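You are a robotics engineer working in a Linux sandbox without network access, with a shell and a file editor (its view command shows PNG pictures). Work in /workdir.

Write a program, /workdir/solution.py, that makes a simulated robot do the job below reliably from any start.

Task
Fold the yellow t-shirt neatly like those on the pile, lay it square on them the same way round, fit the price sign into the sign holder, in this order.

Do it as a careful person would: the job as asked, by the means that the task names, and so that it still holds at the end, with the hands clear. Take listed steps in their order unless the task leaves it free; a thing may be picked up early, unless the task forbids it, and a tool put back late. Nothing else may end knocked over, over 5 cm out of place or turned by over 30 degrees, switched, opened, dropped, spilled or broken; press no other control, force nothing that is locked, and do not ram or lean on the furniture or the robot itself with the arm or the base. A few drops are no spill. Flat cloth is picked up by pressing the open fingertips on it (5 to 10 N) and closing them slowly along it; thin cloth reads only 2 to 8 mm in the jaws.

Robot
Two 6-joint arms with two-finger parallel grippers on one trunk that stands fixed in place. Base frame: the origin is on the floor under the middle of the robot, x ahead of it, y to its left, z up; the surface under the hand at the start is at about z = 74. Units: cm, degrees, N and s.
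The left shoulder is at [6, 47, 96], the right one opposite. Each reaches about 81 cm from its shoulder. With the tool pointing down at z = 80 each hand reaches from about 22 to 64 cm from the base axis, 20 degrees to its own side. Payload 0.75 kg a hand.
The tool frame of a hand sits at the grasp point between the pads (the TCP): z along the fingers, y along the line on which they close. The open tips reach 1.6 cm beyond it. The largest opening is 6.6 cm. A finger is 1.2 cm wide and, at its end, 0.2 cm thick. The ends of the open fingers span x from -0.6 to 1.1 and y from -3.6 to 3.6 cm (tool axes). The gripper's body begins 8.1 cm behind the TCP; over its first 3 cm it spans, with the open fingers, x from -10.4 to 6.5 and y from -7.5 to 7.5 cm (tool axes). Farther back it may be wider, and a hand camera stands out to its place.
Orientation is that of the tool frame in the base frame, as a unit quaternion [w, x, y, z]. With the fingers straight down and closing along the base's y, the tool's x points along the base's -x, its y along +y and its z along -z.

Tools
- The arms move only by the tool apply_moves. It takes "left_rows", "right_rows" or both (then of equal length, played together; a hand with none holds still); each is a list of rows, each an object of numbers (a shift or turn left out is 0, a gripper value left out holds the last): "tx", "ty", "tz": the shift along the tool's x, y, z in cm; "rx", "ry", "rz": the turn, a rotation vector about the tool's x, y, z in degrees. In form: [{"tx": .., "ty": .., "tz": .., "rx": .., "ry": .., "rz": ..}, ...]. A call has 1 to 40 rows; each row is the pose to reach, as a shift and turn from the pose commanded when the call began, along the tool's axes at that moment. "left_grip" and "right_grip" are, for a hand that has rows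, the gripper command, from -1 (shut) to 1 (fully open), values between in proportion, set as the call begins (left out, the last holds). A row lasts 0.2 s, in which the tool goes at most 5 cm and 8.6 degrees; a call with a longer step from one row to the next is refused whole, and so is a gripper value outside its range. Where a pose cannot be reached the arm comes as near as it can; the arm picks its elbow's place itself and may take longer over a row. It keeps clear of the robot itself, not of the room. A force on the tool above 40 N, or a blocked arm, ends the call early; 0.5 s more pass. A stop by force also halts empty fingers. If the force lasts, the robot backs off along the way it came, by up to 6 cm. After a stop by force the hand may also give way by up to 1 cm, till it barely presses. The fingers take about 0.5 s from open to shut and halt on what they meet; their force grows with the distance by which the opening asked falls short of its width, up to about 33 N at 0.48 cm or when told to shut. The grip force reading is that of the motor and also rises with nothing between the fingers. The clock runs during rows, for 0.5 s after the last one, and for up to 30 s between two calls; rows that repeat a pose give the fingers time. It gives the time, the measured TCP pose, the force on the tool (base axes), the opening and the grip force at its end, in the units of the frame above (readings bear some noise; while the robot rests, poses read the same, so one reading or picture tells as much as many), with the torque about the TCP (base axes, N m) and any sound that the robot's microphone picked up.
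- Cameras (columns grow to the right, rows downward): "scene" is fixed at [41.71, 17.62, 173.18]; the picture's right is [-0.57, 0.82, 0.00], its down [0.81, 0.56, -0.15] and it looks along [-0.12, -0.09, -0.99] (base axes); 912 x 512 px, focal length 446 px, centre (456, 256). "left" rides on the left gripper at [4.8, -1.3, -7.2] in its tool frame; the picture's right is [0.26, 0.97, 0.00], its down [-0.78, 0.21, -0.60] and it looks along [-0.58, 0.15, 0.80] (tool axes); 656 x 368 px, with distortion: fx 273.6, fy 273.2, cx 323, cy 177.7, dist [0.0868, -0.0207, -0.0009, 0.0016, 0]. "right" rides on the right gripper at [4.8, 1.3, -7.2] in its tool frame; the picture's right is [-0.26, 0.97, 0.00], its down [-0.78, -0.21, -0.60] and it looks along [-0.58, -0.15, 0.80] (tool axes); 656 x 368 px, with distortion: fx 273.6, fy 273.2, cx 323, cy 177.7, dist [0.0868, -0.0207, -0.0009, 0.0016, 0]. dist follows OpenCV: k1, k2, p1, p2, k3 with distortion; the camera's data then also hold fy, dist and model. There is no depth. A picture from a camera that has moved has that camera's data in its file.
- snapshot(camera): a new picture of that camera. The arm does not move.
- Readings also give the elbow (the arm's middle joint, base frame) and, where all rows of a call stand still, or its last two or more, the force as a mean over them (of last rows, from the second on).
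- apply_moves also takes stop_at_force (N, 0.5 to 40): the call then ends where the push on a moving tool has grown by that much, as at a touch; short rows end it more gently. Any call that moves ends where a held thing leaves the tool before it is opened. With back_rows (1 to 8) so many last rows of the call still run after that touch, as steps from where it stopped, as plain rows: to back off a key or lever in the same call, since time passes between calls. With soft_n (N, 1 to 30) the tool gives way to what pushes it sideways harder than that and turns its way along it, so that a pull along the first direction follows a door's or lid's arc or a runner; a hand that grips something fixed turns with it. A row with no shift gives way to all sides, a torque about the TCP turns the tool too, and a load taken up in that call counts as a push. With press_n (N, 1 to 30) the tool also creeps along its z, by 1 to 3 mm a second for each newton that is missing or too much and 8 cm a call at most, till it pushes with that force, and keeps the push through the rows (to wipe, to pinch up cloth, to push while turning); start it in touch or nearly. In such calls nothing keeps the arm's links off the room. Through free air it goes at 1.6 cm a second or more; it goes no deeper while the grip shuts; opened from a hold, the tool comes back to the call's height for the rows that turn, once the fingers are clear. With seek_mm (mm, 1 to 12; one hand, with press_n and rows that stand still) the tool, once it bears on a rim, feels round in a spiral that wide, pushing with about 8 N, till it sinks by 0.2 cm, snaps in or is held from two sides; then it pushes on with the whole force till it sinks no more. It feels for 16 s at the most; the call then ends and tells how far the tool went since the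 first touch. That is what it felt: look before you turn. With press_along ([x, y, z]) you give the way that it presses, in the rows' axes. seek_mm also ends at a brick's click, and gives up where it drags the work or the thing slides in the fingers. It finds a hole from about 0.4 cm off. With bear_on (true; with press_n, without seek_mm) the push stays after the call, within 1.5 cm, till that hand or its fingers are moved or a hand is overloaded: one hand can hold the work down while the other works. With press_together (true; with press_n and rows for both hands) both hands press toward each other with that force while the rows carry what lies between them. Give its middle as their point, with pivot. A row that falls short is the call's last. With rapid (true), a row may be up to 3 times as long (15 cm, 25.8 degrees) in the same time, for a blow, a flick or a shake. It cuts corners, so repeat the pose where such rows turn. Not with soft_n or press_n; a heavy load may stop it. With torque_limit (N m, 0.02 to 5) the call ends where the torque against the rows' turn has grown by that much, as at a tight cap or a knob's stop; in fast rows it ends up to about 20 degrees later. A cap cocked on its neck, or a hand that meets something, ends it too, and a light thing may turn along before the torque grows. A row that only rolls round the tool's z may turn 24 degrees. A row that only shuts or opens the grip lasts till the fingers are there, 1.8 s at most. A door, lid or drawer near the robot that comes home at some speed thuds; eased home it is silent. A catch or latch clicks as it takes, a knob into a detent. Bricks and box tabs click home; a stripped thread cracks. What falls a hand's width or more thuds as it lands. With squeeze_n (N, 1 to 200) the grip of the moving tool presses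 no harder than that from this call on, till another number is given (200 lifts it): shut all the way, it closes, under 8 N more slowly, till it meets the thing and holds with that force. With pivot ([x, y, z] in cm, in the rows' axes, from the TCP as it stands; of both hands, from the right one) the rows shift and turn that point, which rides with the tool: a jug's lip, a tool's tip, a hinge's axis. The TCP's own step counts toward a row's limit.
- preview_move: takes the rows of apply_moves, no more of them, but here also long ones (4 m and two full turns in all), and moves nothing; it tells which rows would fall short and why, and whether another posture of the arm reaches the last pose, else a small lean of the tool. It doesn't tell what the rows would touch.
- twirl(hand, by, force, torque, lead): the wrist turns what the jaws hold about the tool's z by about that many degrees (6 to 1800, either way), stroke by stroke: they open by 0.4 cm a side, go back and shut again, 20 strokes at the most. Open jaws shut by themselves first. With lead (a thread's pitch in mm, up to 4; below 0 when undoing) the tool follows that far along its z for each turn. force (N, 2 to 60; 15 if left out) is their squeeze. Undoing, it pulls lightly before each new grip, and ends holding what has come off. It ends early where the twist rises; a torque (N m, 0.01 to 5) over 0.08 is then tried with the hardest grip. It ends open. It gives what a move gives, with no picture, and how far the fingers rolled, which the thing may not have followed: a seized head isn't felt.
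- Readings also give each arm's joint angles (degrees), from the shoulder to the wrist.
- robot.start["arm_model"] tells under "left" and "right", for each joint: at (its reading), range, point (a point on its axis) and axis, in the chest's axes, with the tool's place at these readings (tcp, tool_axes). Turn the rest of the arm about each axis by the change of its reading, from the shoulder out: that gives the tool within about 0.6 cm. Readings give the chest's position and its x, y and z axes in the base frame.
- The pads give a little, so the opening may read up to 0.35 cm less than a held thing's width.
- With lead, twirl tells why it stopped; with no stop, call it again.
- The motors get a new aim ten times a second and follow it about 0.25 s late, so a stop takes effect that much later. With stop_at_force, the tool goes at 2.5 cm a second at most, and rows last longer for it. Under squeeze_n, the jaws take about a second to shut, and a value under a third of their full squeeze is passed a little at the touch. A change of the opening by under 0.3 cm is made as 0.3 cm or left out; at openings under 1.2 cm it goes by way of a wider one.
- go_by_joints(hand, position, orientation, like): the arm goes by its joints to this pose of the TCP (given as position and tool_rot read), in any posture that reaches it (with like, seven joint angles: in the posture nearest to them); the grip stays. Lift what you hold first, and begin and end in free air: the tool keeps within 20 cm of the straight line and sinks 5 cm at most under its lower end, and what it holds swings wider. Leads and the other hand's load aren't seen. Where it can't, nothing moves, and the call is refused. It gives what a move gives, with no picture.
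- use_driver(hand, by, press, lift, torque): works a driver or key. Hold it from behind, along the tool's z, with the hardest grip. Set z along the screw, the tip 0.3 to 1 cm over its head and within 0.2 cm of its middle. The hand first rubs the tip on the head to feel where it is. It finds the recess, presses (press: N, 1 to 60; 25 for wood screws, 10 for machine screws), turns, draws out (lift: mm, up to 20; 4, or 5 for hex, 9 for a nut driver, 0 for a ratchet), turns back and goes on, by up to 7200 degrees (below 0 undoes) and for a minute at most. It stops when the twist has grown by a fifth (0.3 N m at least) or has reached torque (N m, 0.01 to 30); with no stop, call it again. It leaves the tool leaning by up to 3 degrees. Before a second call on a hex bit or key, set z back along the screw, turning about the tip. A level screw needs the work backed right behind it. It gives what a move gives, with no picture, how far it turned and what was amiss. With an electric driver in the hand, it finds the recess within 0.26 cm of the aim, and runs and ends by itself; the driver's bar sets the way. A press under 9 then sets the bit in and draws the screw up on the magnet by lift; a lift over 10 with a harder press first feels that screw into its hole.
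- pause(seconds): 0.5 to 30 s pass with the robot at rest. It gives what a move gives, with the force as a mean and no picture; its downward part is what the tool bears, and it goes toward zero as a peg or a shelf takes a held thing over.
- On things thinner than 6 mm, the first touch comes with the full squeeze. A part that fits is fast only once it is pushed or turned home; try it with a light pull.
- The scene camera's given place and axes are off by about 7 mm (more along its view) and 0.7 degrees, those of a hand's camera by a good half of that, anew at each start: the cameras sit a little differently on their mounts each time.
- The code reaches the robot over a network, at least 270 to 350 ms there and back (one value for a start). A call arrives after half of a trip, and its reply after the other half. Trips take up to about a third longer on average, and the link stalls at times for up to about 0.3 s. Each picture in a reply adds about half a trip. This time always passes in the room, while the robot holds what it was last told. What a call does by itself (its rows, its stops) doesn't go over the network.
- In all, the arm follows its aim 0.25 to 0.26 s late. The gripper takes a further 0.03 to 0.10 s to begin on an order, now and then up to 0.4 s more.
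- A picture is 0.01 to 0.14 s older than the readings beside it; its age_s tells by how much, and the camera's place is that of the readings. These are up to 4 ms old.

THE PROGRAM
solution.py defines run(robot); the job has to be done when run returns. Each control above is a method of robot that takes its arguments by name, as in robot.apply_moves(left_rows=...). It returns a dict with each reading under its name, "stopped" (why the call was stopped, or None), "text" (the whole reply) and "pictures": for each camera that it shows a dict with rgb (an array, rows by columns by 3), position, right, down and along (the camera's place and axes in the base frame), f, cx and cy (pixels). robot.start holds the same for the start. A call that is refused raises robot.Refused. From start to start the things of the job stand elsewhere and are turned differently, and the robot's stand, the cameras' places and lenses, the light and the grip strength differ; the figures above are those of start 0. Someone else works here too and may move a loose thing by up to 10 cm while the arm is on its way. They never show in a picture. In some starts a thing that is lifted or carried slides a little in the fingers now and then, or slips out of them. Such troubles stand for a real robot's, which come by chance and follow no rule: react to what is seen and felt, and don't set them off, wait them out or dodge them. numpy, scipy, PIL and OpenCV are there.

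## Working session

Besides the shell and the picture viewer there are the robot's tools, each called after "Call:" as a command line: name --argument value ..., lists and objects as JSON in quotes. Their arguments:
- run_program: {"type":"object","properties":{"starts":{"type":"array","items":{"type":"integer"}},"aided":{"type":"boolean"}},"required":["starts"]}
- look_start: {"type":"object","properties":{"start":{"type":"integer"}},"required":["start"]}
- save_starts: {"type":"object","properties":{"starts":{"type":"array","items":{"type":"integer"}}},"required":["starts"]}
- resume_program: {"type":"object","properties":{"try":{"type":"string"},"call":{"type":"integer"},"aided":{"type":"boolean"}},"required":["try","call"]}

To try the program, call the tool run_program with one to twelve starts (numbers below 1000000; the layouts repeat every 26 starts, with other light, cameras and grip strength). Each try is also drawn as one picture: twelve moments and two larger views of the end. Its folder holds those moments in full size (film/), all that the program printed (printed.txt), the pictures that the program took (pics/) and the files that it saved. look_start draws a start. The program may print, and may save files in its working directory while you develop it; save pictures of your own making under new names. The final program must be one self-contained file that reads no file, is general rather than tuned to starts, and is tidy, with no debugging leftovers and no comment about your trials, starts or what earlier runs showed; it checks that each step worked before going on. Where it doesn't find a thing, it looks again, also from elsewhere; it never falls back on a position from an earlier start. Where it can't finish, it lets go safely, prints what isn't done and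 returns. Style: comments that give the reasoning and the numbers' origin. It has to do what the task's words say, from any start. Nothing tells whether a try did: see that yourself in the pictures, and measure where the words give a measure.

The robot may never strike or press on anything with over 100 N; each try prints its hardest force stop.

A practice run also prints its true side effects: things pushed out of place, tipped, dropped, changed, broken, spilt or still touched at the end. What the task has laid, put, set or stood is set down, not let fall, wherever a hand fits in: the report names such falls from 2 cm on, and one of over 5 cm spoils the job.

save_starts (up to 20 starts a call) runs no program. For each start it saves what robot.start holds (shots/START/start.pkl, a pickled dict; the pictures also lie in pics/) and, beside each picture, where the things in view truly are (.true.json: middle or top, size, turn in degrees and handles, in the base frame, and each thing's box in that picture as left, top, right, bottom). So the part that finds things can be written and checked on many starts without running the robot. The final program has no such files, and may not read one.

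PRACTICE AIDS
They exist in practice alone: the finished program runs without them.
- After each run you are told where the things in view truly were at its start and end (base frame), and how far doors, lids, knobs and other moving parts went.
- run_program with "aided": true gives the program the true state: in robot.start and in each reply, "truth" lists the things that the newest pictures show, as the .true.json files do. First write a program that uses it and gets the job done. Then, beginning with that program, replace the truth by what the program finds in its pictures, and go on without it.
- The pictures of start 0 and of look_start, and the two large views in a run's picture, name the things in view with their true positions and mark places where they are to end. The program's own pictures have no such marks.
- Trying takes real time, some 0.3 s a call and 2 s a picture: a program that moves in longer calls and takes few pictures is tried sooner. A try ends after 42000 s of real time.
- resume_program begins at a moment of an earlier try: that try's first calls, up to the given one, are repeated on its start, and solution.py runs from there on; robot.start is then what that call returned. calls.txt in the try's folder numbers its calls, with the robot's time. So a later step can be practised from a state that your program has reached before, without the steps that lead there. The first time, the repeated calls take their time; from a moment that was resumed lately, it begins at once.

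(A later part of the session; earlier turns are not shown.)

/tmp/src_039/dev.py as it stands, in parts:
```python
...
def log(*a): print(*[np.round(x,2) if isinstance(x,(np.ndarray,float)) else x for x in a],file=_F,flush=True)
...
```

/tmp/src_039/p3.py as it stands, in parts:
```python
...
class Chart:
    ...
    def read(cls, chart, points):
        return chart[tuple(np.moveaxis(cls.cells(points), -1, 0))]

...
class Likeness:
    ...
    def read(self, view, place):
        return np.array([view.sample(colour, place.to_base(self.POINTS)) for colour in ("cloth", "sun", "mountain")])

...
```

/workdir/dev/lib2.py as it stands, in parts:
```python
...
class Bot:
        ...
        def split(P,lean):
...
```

View /workdir/view/a.jpg

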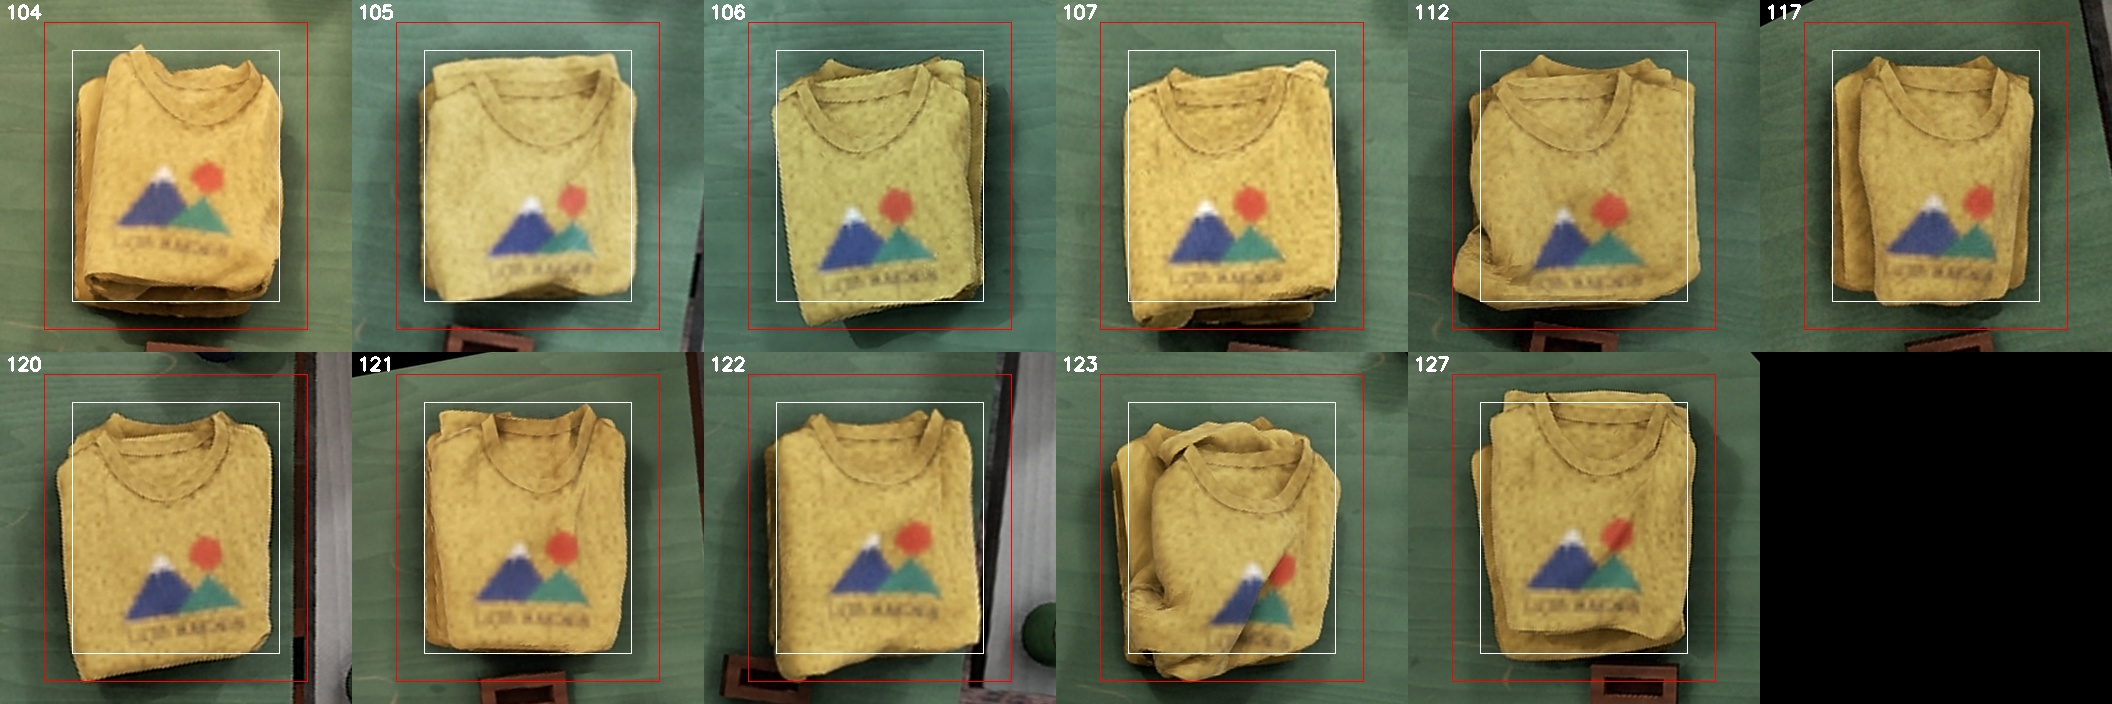

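```bash
cd /workdir; for d in runs/039_start*; do echo $d $(grep -oE "w=[0-9]+" $d/log.txt | tail -1) $(stat -c %y $d/pics/* | sort | sed -n '1p;$p' | cut -c12-19) $(grep -oE "w=[0-9]+" <(awk '/^TWISTS/{exit} 1' $d/log.txt) | tail -1); done; echo; awk '/^SLEEVES/{f=1} f' runs/039_start104/log.txt | cut -c1-220 | head -60; echo; awk '/^FLAT \(/{f=1} f' runs/039_start129/log.txt | cut -c1-220 | head -24
```

```text
runs/039_start104 w=1665 00:00:00 00:00:00 w=1665
runs/039_start107 w=3421 00:00:00 00:00:00 w=2298
runs/039_start112 w=3949 00:00:00 00:00:00 w=3019
runs/039_start117 w=3577 00:00:00 00:00:00 w=2399
runs/039_start120 w=4120 00:00:00 00:00:00 w=3291
runs/039_start121 w=3956 00:00:00 00:00:00 w=2800
runs/039_start122 w=3432 00:00:00 00:00:00 w=1990
runs/039_start123 w=3556 00:00:00 00:00:00 w=2453
runs/039_start125 w=3624 00:00:00 00:00:00 w=2313
runs/039_start127 w=3427 00:00:00 00:00:00 w=1988
runs/039_start129 w=2335 00:00:00 00:00:00 w=2335
runs/039_start135 w=3553 00:00:00 00:00:00 w=2534

SLEEVES [28.5 19.  74. ] [ 31. -24.  74.]
[70 hover t=150.6 w=966] l [68.7 33.4 92.1] e[-0.3  0.3 -0.9] F[-9  1 -2] o3.95 g0.0 q[36  2 72  0] | r [42.9 -1.4 92. ] e[-0.1 -0.  -1. ] F[-5 -6 -2] o4.03 g0.1 q[36  2 88  0] 
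  snap 71 scene ('own', [[44.6, 48.8, 74.4], [23.3, 26.4, 73.3], [39.2, 0.7, 75.2], [72.3, 34.9, 74.7]], [51.6, 22.5, 74.2], 77.4) ([52.7, -5.5], 4.0) ([52.8, -5.0], 1.0)
DISTURBED 0.0
[72 pinch t=154.1 w=972] l [67.7 33.1 77.2] e[-0.3  0.3 -0.6] F[-1  0  2] o3.95 g0.0 q[ 48 -40  59  85] | r [42.9 -1.6 82. ] e[-0.1 -0.2 -0.5] F[2 1 1] o4.03 g0.1 q[37  2 83  1] 
[73 pinch t=155.6 w=993] l [68.3 32.8 75.8] e[0.  0.3 0. ] F[-8  4  7] o3.95 g0.1 q[ 44 -41  59  86] | r [43.  -1.5 79.8] e[-0.2 -0.3 -0.6] F[ 0 -1  2] o4.03 g0.0 q[37  2 81  1] 
[74 pinch t=157.6 w=1028] l [68.4 32.8 75.8] e[0.  0.3 0. ] F[-6  3  7] o3.95 g0.1 q[ 44 -41  59  86] 
[75 pinch t=160.2 w=1072] l [68.5 32.6 75.8] e[ 0.2 -0.2  0. ] F[-2  0  8] o1.29 g0.6 q[ 43 -42  59  86] 
[76 shut_on_cloth t=161.8 w=1099] l [68.6 32.5 75.8] e[ 0.1 -0.1  0.3] F[-7  2 11] o0.38 g9.2 q[ 43 -42  59  86] 
[77 shut_on_cloth t=163.4 w=1125] l [68.7 32.5 75.8] e[ 0.2 -0.1  0.3] F[ 1 -2  9] o0.49 g0.5 q[ 43 -42  59  86] 
[78 shut_on_cloth t=164.7 w=1143] l [68.7 32.4 75.8] e[ 0.2 -0.1  0.3] F[ 1 -1 11] o0.34 g27.5 q[ 43 -42  59  86] 
GRIP left [(0.38, 9.2), (0.34, 27.5)]
[79 pinch t=166.6 w=1172] r [43.  -1.4 79.3] e[-0.1 -0.2 -1.1] F[0 1 7] o4.03 g0.1 q[38  2 80  1] 
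[80 pinch t=167.8 w=1191] r [42.9 -1.2 79.3] e[-0.1  0.2 -0. ] F[ 2  4 10] o1.48 g4.7 q[38  2 80  1] 
[81 shut_on_cloth t=169.4 w=1217] r [42.9 -1.2 79.3] e[-0.   0.   0.3] F[-6 -8  9] o0.0 g21.1 q[38  2 80  1] 
GRIP right [(0.0, 21.1)]
[82 pinch t=170.8 w=1237] r [42.8 -1.  79.3] e[-0.1  0.2  0.4] F[-2  1  8] o3.95 g0.1 q[37  2 80  1] 
[83 pinch t=172.5 w=1264] r [43.3 -1.2 81.5] e[-0.1 -0.3 -1. ] F[3 3 0] o3.99 g0.0 q[38  2 81  0] 
[84 pinch t=173.9 w=1286] r [43.4 -1.1 79.9] e[-0.1 -0.5 -0.6] F[-4 -5  3] o3.99 g0.2 q[38  2 79  0] 
[85 pinch t=175.8 w=1314] r [43.6 -0.9 79.5] e[ 0.  -0.2 -0.9] F[0 0 4] o3.99 g0.0 q[38  2 78  1] 
[86 pinch t=177.1 w=1334] r [43.7 -0.8 79.5] e[ 0.1  0.  -0. ] F[0 0 4] o1.29 g0.6 q[38  2 78  1] 
[87 shut_on_cloth t=178.2 w=1350] r [43.6 -0.8 79.4] e[-0.   0.   0.2] F[0 0 8] o0.0 g20.4 q[38  2 78  1] 
GRIP right [(0.0, 20.4)]
[88 pinch t=179.5 w=1368] r [43.2 -0.4 79.2] e[-0.5  0.5 -0. ] F[ 0  6 11] o3.95 g0.0 q[38  2 77  1] 
[89 pinch t=181.2 w=1392] r [43.5 -0.6 81. ] e[-0.3 -0.2 -1.5] F[4 4 0] o3.99 g0.0 q[41  2 76  1] 
[90 pinch t=182.7 w=1415] r [43.8 -0.5 79.9] e[-0.5 -0.3 -0.6] F[-6 -6  2] o3.99 g0.0 q[41  2 75  1] 
[91 pinch t=184.6 w=1447] r [43.9 -0.2 79.6] e[-0.3 -0.  -0.9] F[-2 -2  5] o3.99 g0.1 q[40  2 74  1] 
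[92 pinch t=185.9 w=1471] r [44.2 -0.4 79.5] e[ 0.2 -0.2 -0. ] F[-1 -4  5] o1.33 g0.7 q[40  2 74  1] 
[93 shut_on_cloth t=187.0 w=1492] r [44.1 -0.3 79.4] e[-0.1  0.1  0.2] F[-6 -7  9] o0.0 g21.2 q[40  2 74  1] 
GRIP right [(0.0, 21.2)]
[94 pinch t=188.2 w=1515] r [44.7 -0.5 79.3] e[ 0.5 -0.1  0.1] F[ 6  2 11] o3.95 g0.1 q[40  2 73  1] 
TROUBLE the fingers get no hold of the cloth
[95 let_go t=189.6 w=1544] l [67.2 33.  76.6] e[-0.8  0.2 -3.9] F[ 8 -3 -3] o0.34 g27.0 q[ 47 -40  60  84] 
[96 let_go t=192.0 w=1591] l [67.6 32.9 75.9] e[-0.4  0.1 -0.6] F[-4  1  5] o0.34 g27.1 q[ 48 -41  58  86] 
[97 release t=194.1 w=1628] l [67.6 33.  76. ] e[-0.4  0.2 -0.5] F[3 0 0] o6.61 g0.0 q[ 48 -41  58  86] 
[98 release t=195.6 w=1652] l [67.2 33.  81.2] e[-0.8  0.3 -4.2] F[ 0  0 -2] o6.61 g0.2 q[ 47 -38  65  80] 
[99 park t=197.3 w=1661] l [67.8 32.7 91.3] e[-0.3  0.1 -4.3] F[ 2 -1 -1] o6.61 g0.1 q[ 37 -35  75  70] | r [43.8 -0.5 92.6] e[-0.4 -0.1 -3.5] F[ 0  0 -2] o3.99 g0.0 q[38  2 83  1] 
[100 park t=199.6 w=1663] l [ 32.7  62.  109.2] e[ 0.5  0.2 -0.8] F[3 2 2] o6.61 g0.2 q[94  2 96  0] 
[101 park t=202.2 w=1665] r [ 32.5 -61.8 109.2] e[ 0.5 -0.2 -0.8] F[ 4 -2  2] o3.99 g0.0 q[94  2 96  0] 

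FLAT (59.8 16.8 h-45.0) (46.0 31.5 h-47.1) 1.0 0.855706 1.0 [25.79  2.24 26.42  3.46]
   FIND PILE (61.4 -4.6 h17.4) 1.0 0.5247791
[144 hover t=326.2 w=1400] l [71.1 25.2 91.9] e[-0.3  0.2 -1.1] F[-8  4 -1] o4.01 g0.0 q[37  2 56  0] | r [51.   5.1 91.8] e[-0.2 -0.4 -1.2] F[-5 -6 -2] o3.98 g0.2 q[39  0 53  0] 
  snap 145 scene ('own', [[56.6, 41.5, 74.2], [34.7, 20.9, 75.0], [48.6, -4.0, 76.7], [80.8, 23.4, 74.8]], [63.8, 10.3, 74.3], 80.1) ([61.4, -4.9], 17.0) ([60.9, -4.4], 15.0)
DISTURBED 0.0
[146 pinch t=329.1 w=1407] l [69.7 25.8 77.1] e[-0.4  0.3 -0.9] F[-2  2  1] o3.5 g0.2 q[ 47 -30  44  55] | r [50.5  4.6 77.7] e[-0.1 -0.4 -0.6] F[1 2 1] o3.47 g0.0 q[47 -6 40 11] 
[147 pinch t=330.8 w=1431] l [70.2 25.5 75.6] e[-0.3  0.3 -0.3] F[-7  3  7] o3.5 g0.3 q[ 43 -30  44  56] | r [50.3  5.4 76.1] e[-0.4  0.1 -0.1] F[-6 -3  7] o3.43 g0.0 q[44 -6 39 12] 
[148 pinch t=332.6 w=1467] l [70.3 25.4 75.6] e[-0.1  0.3 -0.3] F[-5  2  6] o3.5 g0.7 q[ 43 -30  44  56] 
[149 pinch t=334.7 w=1512] l [70.5 25.2 75.6] e[ 0.1 -0.2 -0. ] F[ 0 -1  4] o1.39 g0.7 q[ 43 -30  44  56] 
[150 shut_on_cloth t=335.7 w=1538] l [70.5 25.2 75.6] e[ 0.  -0.   0.3] F[-6  2  9] o0.37 g12.0 q[ 43 -30  43  56] 
[151 shut_on_cloth t=336.8 w=1568] l [70.5 25.2 75.6] e[ 0.1 -0.1  0.3] F[-3  1  9] o0.48 g3.5 q[ 43 -30  43  56] 
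[152 shut_on_cloth t=338.1 w=1599] l [70.6 25.2 75.6] e[ 0.1 -0.1  0.3] F[-7  3  8] o0.31 g33.1 q[ 42 -30  44  56] 
GRIP left [(0.37, 12.0), (0.31, 33.1)]
[153 pinch t=339.9 w=1644] r [50.3  5.5 76. ] e[-0.4  0.2 -0.2] F[-4 -1  7] o3.43 g0.1 q[44 -6 38 12] 
[154 pinch t=341.9 w=1700] r [50.5  5.4 75.6] e[ 0.2 -0.1 -0.4] F[-3 -3  7] o1.29 g0.1 q[43 -7 39 12] 
[155 shut_on_cloth t=343.5 w=1745] r [50.5  5.5 75.6] e[0.  0.1 0.3] F[-5 -5  9] o0.14 g32.8 q[43 -6 39 12] 
GRIP right [(0.14, 32.8)]
DOUBLED PLAN (49.4 -4.3 h17.1) (61.2 -4.5 h17.1)
[156 carry t=345.6 w=1791] l [71.5 23.8 79.9] e[ -4.1   3.  -31.5] F[ 1  0 -1] o0.27 g33.2 q[42 -8 42 39] | r [52.   3.4 82.1] e[ -3.3   2.3 -31.5] F[4 3 0] o0.0 g25.4 q[46 -2 43  6] ['stopped in row 4 (right hand): the 
[157 carry t=350.5 w=1863] l [ 76.1  21.2 108.5] e[ 0.4  0.1 -2.9] F[-1  0 -2] o0.27 g32.9 q[34  3 29 33] | r [ 55.4   1.5 111.2] e[ 0.1  0.4 -2.4] F[ 1  1 -2] o0.0 g25.5 q[39  0 46  2] 
TROUBLE the shirt slipped from the fingers
[158 let_go t=352.4 w=1885] l [ 70.5  25.2 106.1] e[ 0.3 -0.1 -2.1] F[ 2 -1 -2] o0.27 g33.5 q[ 38 -25  56  47] 
[159 let_go t=365.9 w=2106] l [70.3 25.2 78. ] e[ 0.2 -0.3  1.4] F[-6  3  6] o0.27 g33.1 q[ 47 -31  43  57] 
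[160 release t=368.2 w=2176] l [70.3 25.2 78.2] e[ 0.3 -0.3  1.6] F[2 0 1] o6.6 g0.0 q[ 46 -30  43  56] 
```

```bash
cd /workdir; python3 - <<'E'
import glob,re
for run in ('034','035','036','038','039'):
  for d in sorted(glob.glob(f'runs/{run}_start*')):
    L=open(d+'/log.txt').read().split('\n')
    i=next((i for i,l in enumerate(L) if l.startswith('DOUBLED PLAN')),None)
    if i is None: continue
    j=max(k for k,l in enumerate(L[:i]) if l.startswith('FLAT ('))
    g=[l[5:] for l in L[j:i] if l.startswith('GRIP')]
    c=[re.findall(r'o(\d\.\d+)',l) for l in L[i:i+4] if 'carry' in l][:2]
    print(run,d.split('start')[1],g,c)
E
```

```text
034 53 ['left [(0.32, 29.2)]', 'right [(0.32, 29.0)]'] [['0.28', '0.28'], ['0.28', '0.22']]
034 55 ["left [(0.25, 6.8), (1.33, 0.1), ('R2', 0.18, 32.6)]", 'right [(0.22, 32.7)]'] [['0.18', '0.22'], ['0.18', '0.22']]
034 57 ["left [(0.43, 5.3), (0.53, 1.2), ('R6', 0.31, 20.9)]", 'right [(0.41, 20.9)]'] [['0.29', '0.38'], ['0.29', '0.38']]
034 60 ["left [(0.34, 10.2), (0.5, 0.3), ('R6', 0.27, 32.8)]", 'right [(0.0, 25.3)]', 'right [(0.0, 25.6)]', 'right [(0.18, 33.5)]'] [['0.26', '0.18'], ['0.26', '0.18']]
034 63 ["left [(0.42, 10.4), (0.5, 2.3), ('R6', 0.29, 33.0)]", "right [(0.41, 6.4), (0.7, 0.0), ('R1', 0.31, 29.6)]"] [['0.29', '0.29'], ['0.27', '0.29']]
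034 65 ["left [(0.53, 4.5), (0.63, 1.1), ('R6', 0.33, 27.0)]", "right [(0.33, 8.7), (1.3, 0.0), ('R2', 0.36, 4.2), (0.7, 0.1), (0.28, 23.8), ('R5', 0.28, 24.2)]"] [['0.32', '0.27'], ['0.31', '0.26']]
034 69 ['left [(0.3, 32.5)]', "right [(0.45, 9.3), (0.72, 0.2), ('R1', 0.33, 28.7)]"] [['0.28', '0.3'], ['0.25', '0.3']]
034 70 ["left [(0.33, 4.0), (0.63, 0.0), (0.23, 20.9), ('R5', 0.23, 21.4)]", "right [(0.43, 2.6), (0.69, 0.2), (0.33, 19.9), ('R5', 0.33, 19.9)]"] [['0.23', '0.3'], ['0.23', '0.3']]
034 72 ["left [(0.44, 6.9), (1.27, 0.1), ('R2', 0.31, 24.9)]", 'right [(0.31, 25.0)]'] [['0.31', '0.29'], ['0.31', '0.29']]
034 73 ["left [(0.41, 6.3), ('R4', 0.41, 6.5), (1.27, 0.2), ('R2', 0.3, 25.2)]", "right [(0.49, 5.3), (0.78, 0.0), (0.35, 20.2), ('R5', 0.35, 20.2)]"] [['0.3', '0.32'], ['0.3', '0.32']]
034 75 ["left [(0.4, 5.3), (1.29, 0.1), ('R2', 0.23, 32.8)]", "right [(0.49, 4.3), (1.29, 0.0), ('R2', 0.46, 2.9), ('R3', 0.46, 3.5), (0.53, 0.5), ('R6', 0.26, 33.2)]"] [['0.23', '0.26'], ['0.2', '0.26']]
034 77 ["left [(0.44, 9.2), ('R4', 0.44, 9.2), (0.7, 0.6), ('R1', 0.3, 28.8)]", "right [(0.52, 3.7), (0.81, 0.0), ('R1', 0.33, 22.5)]"] [['0.3', '0.3'], ['0.3', '0.3']]
035 53 ['left [(0.28, 5.9), (0.2, 28.8)]', 'right [(0.3, 29.1)]'] [['0.18', '0.28'], ['0.18', '0.28']]
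035 55 ['left [(0.43, 8.1), (0.29, 33.0)]', 'right [(0.47, 7.8), (0.29, 32.4)]'] [['0.29', '0.29'], ['0.29', '0.29']]
035 61 ['left [(0.43, 6.5), (0.31, 33.6)]', 'right [(0.47, 4.9), (0.31, 33.1)]'] [['0.31', '0.31'], ['0.31', '0.27']]
035 64 ['left [(0.45, 7.3), (0.31, 33.4)]', 'right [(0.34, 4.6), (0.25, 33.3)]'] [['0.31', '0.22'], ['0.31', '0.22']]
035 65 ['left [(0.51, 3.7), (0.31, 26.7)]', 'right [(0.49, 5.9), (0.35, 26.9)]'] [['0.3', '0.34'], ['0.28', '0.32']]
035 66 ['left [(0.58, 4.3), (0.28, 23.0)]', 'right [(0.24, 4.5), (0.18, 24.1)]'] [['0.24', '0.18'], ['0.22', '0.18']]
035 68 ['left [(0.55, 7.8), (0.19, 32.1)]', 'right [(0.43, 4.7), (0.29, 32.8)]'] [['0.19', '0.29'], ['0.19', '0.29']]
035 70 ['left [(0.49, 6.8), (0.4, 22.3)]', 'right [(0.43, 4.3), (0.3, 22.3)]'] [['0.4', '0.3'], ['0.36', '0.26']]
035 71 ['left [(0.35, 6.4), (0.23, 32.8)]', 'right [(0.23, 32.7)]'] [['0.22', '0.23'], ['0.23', '0.21']]
035 73 ['left [(0.51, 6.0), (0.32, 25.5)]', 'right [(0.3, 24.6)]'] [['0.3', '0.27'], ['0.3', '0.27']]
035 77 ['left [(0.33, 5.9), (0.22, 31.5)]', 'right [(0.33, 10.2), (0.26, 30.8)]'] [['0.22', '0.26'], ['0.18', '0.26']]
036 53 ['left [(0.3, 29.0)]', 'right [(0.4, 29.3)]'] [['0.28', '0.38'], ['0.28', '0.34']]
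036 54 ['left [(0.64, 7.4), (0.7, 6.0), (0.7, 6.0), (0.42, 32.8)]', 'right [(0.16, 33.5)]'] [['0.38', '0.16'], ['0.38', '0.16']]
036 55 ['left [(0.25, 33.2)]', 'right [(0.43, 10.1), (0.32, 33.0)]'] [['0.25', '0.32'], ['0.25', '0.29']]
036 60 ['left [(0.43, 7.8), (0.3, 33.3)]', 'right [(0.37, 4.9), (0.29, 33.3)]'] [['0.3', '0.27'], ['0.29', '0.27']]
036 70 ['left [(0.4, 22.3)]', 'right [(0.49, 3.2), (0.2, 21.7)]'] [['0.4', '0.2'], ['0.36', '0.2']]
036 79 ['left [(0.44, 3.7), (0.31, 33.8)]', 'right [(0.42, 9.2), (0.31, 32.9)]'] [['0.29', '0.29'], ['0.26', '0.29']]
036 80 ['left [(0.35, 8.9), (0.27, 30.0)]', 'right [(0.0, 23.4)]', 'right [(0.47, 6.6), (0.31, 30.0)]'] [['0.23', '0.31'], ['0.2', '0.31']]
036 81 ['left [(0.44, 6.5), (0.3, 32.8)]', 'right [(0.42, 4.7), (0.25, 33.2)]'] [['0.28', '0.24'], ['0.28', '0.24']]
036 86 ['left [(0.4, 25.3)]', 'right [(0.47, 4.9), (0.32, 25.5)]'] [['0.36', '0.29'], ['0.36', '0.29']]
036 91 ['left [(0.47, 5.6), (0.25, 33.1)]', 'right [(0.34, 32.7)]'] [['0.25', '0.34'], ['0.25', '0.34']]
036 94 ['left [(0.37, 33.0)]', 'right [(0.48, 3.2), (0.31, 32.5)]'] [['0.34', '0.27'], ['0.34', '0.27']]
038 104 ['left [(0.38, 7.9), (0.3, 27.5)]', 'right [(0.0, 20.9)]', 'right [(0.49, 4.4), (0.34, 26.8)]'] [['0.3', '0.34'], ['0.3', '0.3']]
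038 107 ['left [(0.36, 9.4), (0.27, 33.1)]', 'right [(0.44, 9.1), (0.29, 33.6)]'] [['0.25', '0.29'], ['0.25', '0.29']]
038 112 ['left [(0.34, 32.9)]', 'right [(0.0, 25.5)]', 'right [(0.23, 33.0)]'] [['0.32', '0.23'], ['0.34', '0.23']]
038 117 ['left [(0.26, 6.5), (0.19, 33.1)]', 'right [(0.51, 3.7), (0.3, 33.2)]'] [['0.19', '0.29'], ['0.18', '0.29']]
038 120 ['left [(0.36, 8.3), (0.27, 24.0)]', 'right [(0.34, 24.1)]'] [['0.25', '0.32'], ['0.24', '0.32']]
038 123 ['left [(0.0, 20.0)]', 'right [(0.47, 5.0), (0.3, 24.6)]', 'left [(0.33, 4.6), (0.2, 24.9)]'] [['0.2', '0.28'], ['0.2', '0.25']]
038 127 ['left [(0.35, 6.0), (0.24, 31.3)]', 'right [(0.47, 8.2), (0.33, 30.9)]'] [['0.22', '0.32'], ['0.21', '0.3']]
038 129 ['left [(0.51, 4.0), (0.24, 32.8)]', 'right [(0.48, 6.8), (0.31, 32.7)]'] [['0.24', '0.31'], ['0.2', '0.27']]
038 135 ['left [(0.34, 25.0)]', 'right [(0.34, 6.4), (0.27, 24.7)]'] [['0.33', '0.27'], ['0.33', '0.26']]
039 107 ['left [(0.4, 5.3), (0.27, 33.3)]', 'right [(0.32, 33.2)]'] [['0.27', '0.32'], ['0.27', '0.32']]
039 112 ['left [(0.49, 6.9), (0.32, 33.0)]', 'right [(0.46, 5.9), (0.27, 33.0)]'] [['0.3', '0.25'], ['0.3', '0.25']]
039 117 ['left [(0.46, 6.1), (0.32, 33.3)]', 'right [(0.5, 5.9), (0.29, 32.7)]'] [['0.3', '0.29'], ['0.3', '0.27']]
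039 120 ['left [(0.21, 23.8)]', 'right [(0.34, 4.0), (0.24, 23.5)]'] [['0.2', '0.22'], ['0.21', '0.22']]
039 121 ['left [(0.29, 32.9)]', 'right [(0.48, 5.9), (0.29, 33.1)]'] [['0.27', '0.29'], ['0.25', '0.27']]
039 122 ['left [(0.43, 4.9), (0.31, 26.6)]', 'right [(0.46, 5.2), (0.29, 27.1)]'] [['0.29', '0.29'], ['0.29', '0.29']]
039 123 ['left [(0.0, 19.6)]', 'right [(0.38, 8.0), (0.28, 24.8)]', 'left [(0.2, 25.2)]'] [['0.2', '0.28'], ['0.2', '0.28']]
039 125 ['left [(0.53, 5.0), (0.32, 32.4)]', 'right [(0.48, 3.9), (0.29, 33.0)]'] [['0.29', '0.27'], ['0.27', '0.27']]
039 127 ['left [(0.19, 31.2)]', 'right [(0.45, 9.6), (0.59, 3.3), (0.33, 30.6)]'] [['0.19', '0.33'], ['0.18', '0.32']]
039 129 ['left [(0.37, 12.0), (0.31, 33.1)]', 'right [(0.14, 32.8)]'] [['0.27', '0.0'], ['0.27', '0.0']]
039 135 ['left [(0.34, 24.9)]', 'right [(0.0, 19.5)]', 'right [(0.18, 25.1)]'] [['0.3', '0.18'], ['0.29', '0.18']]
```

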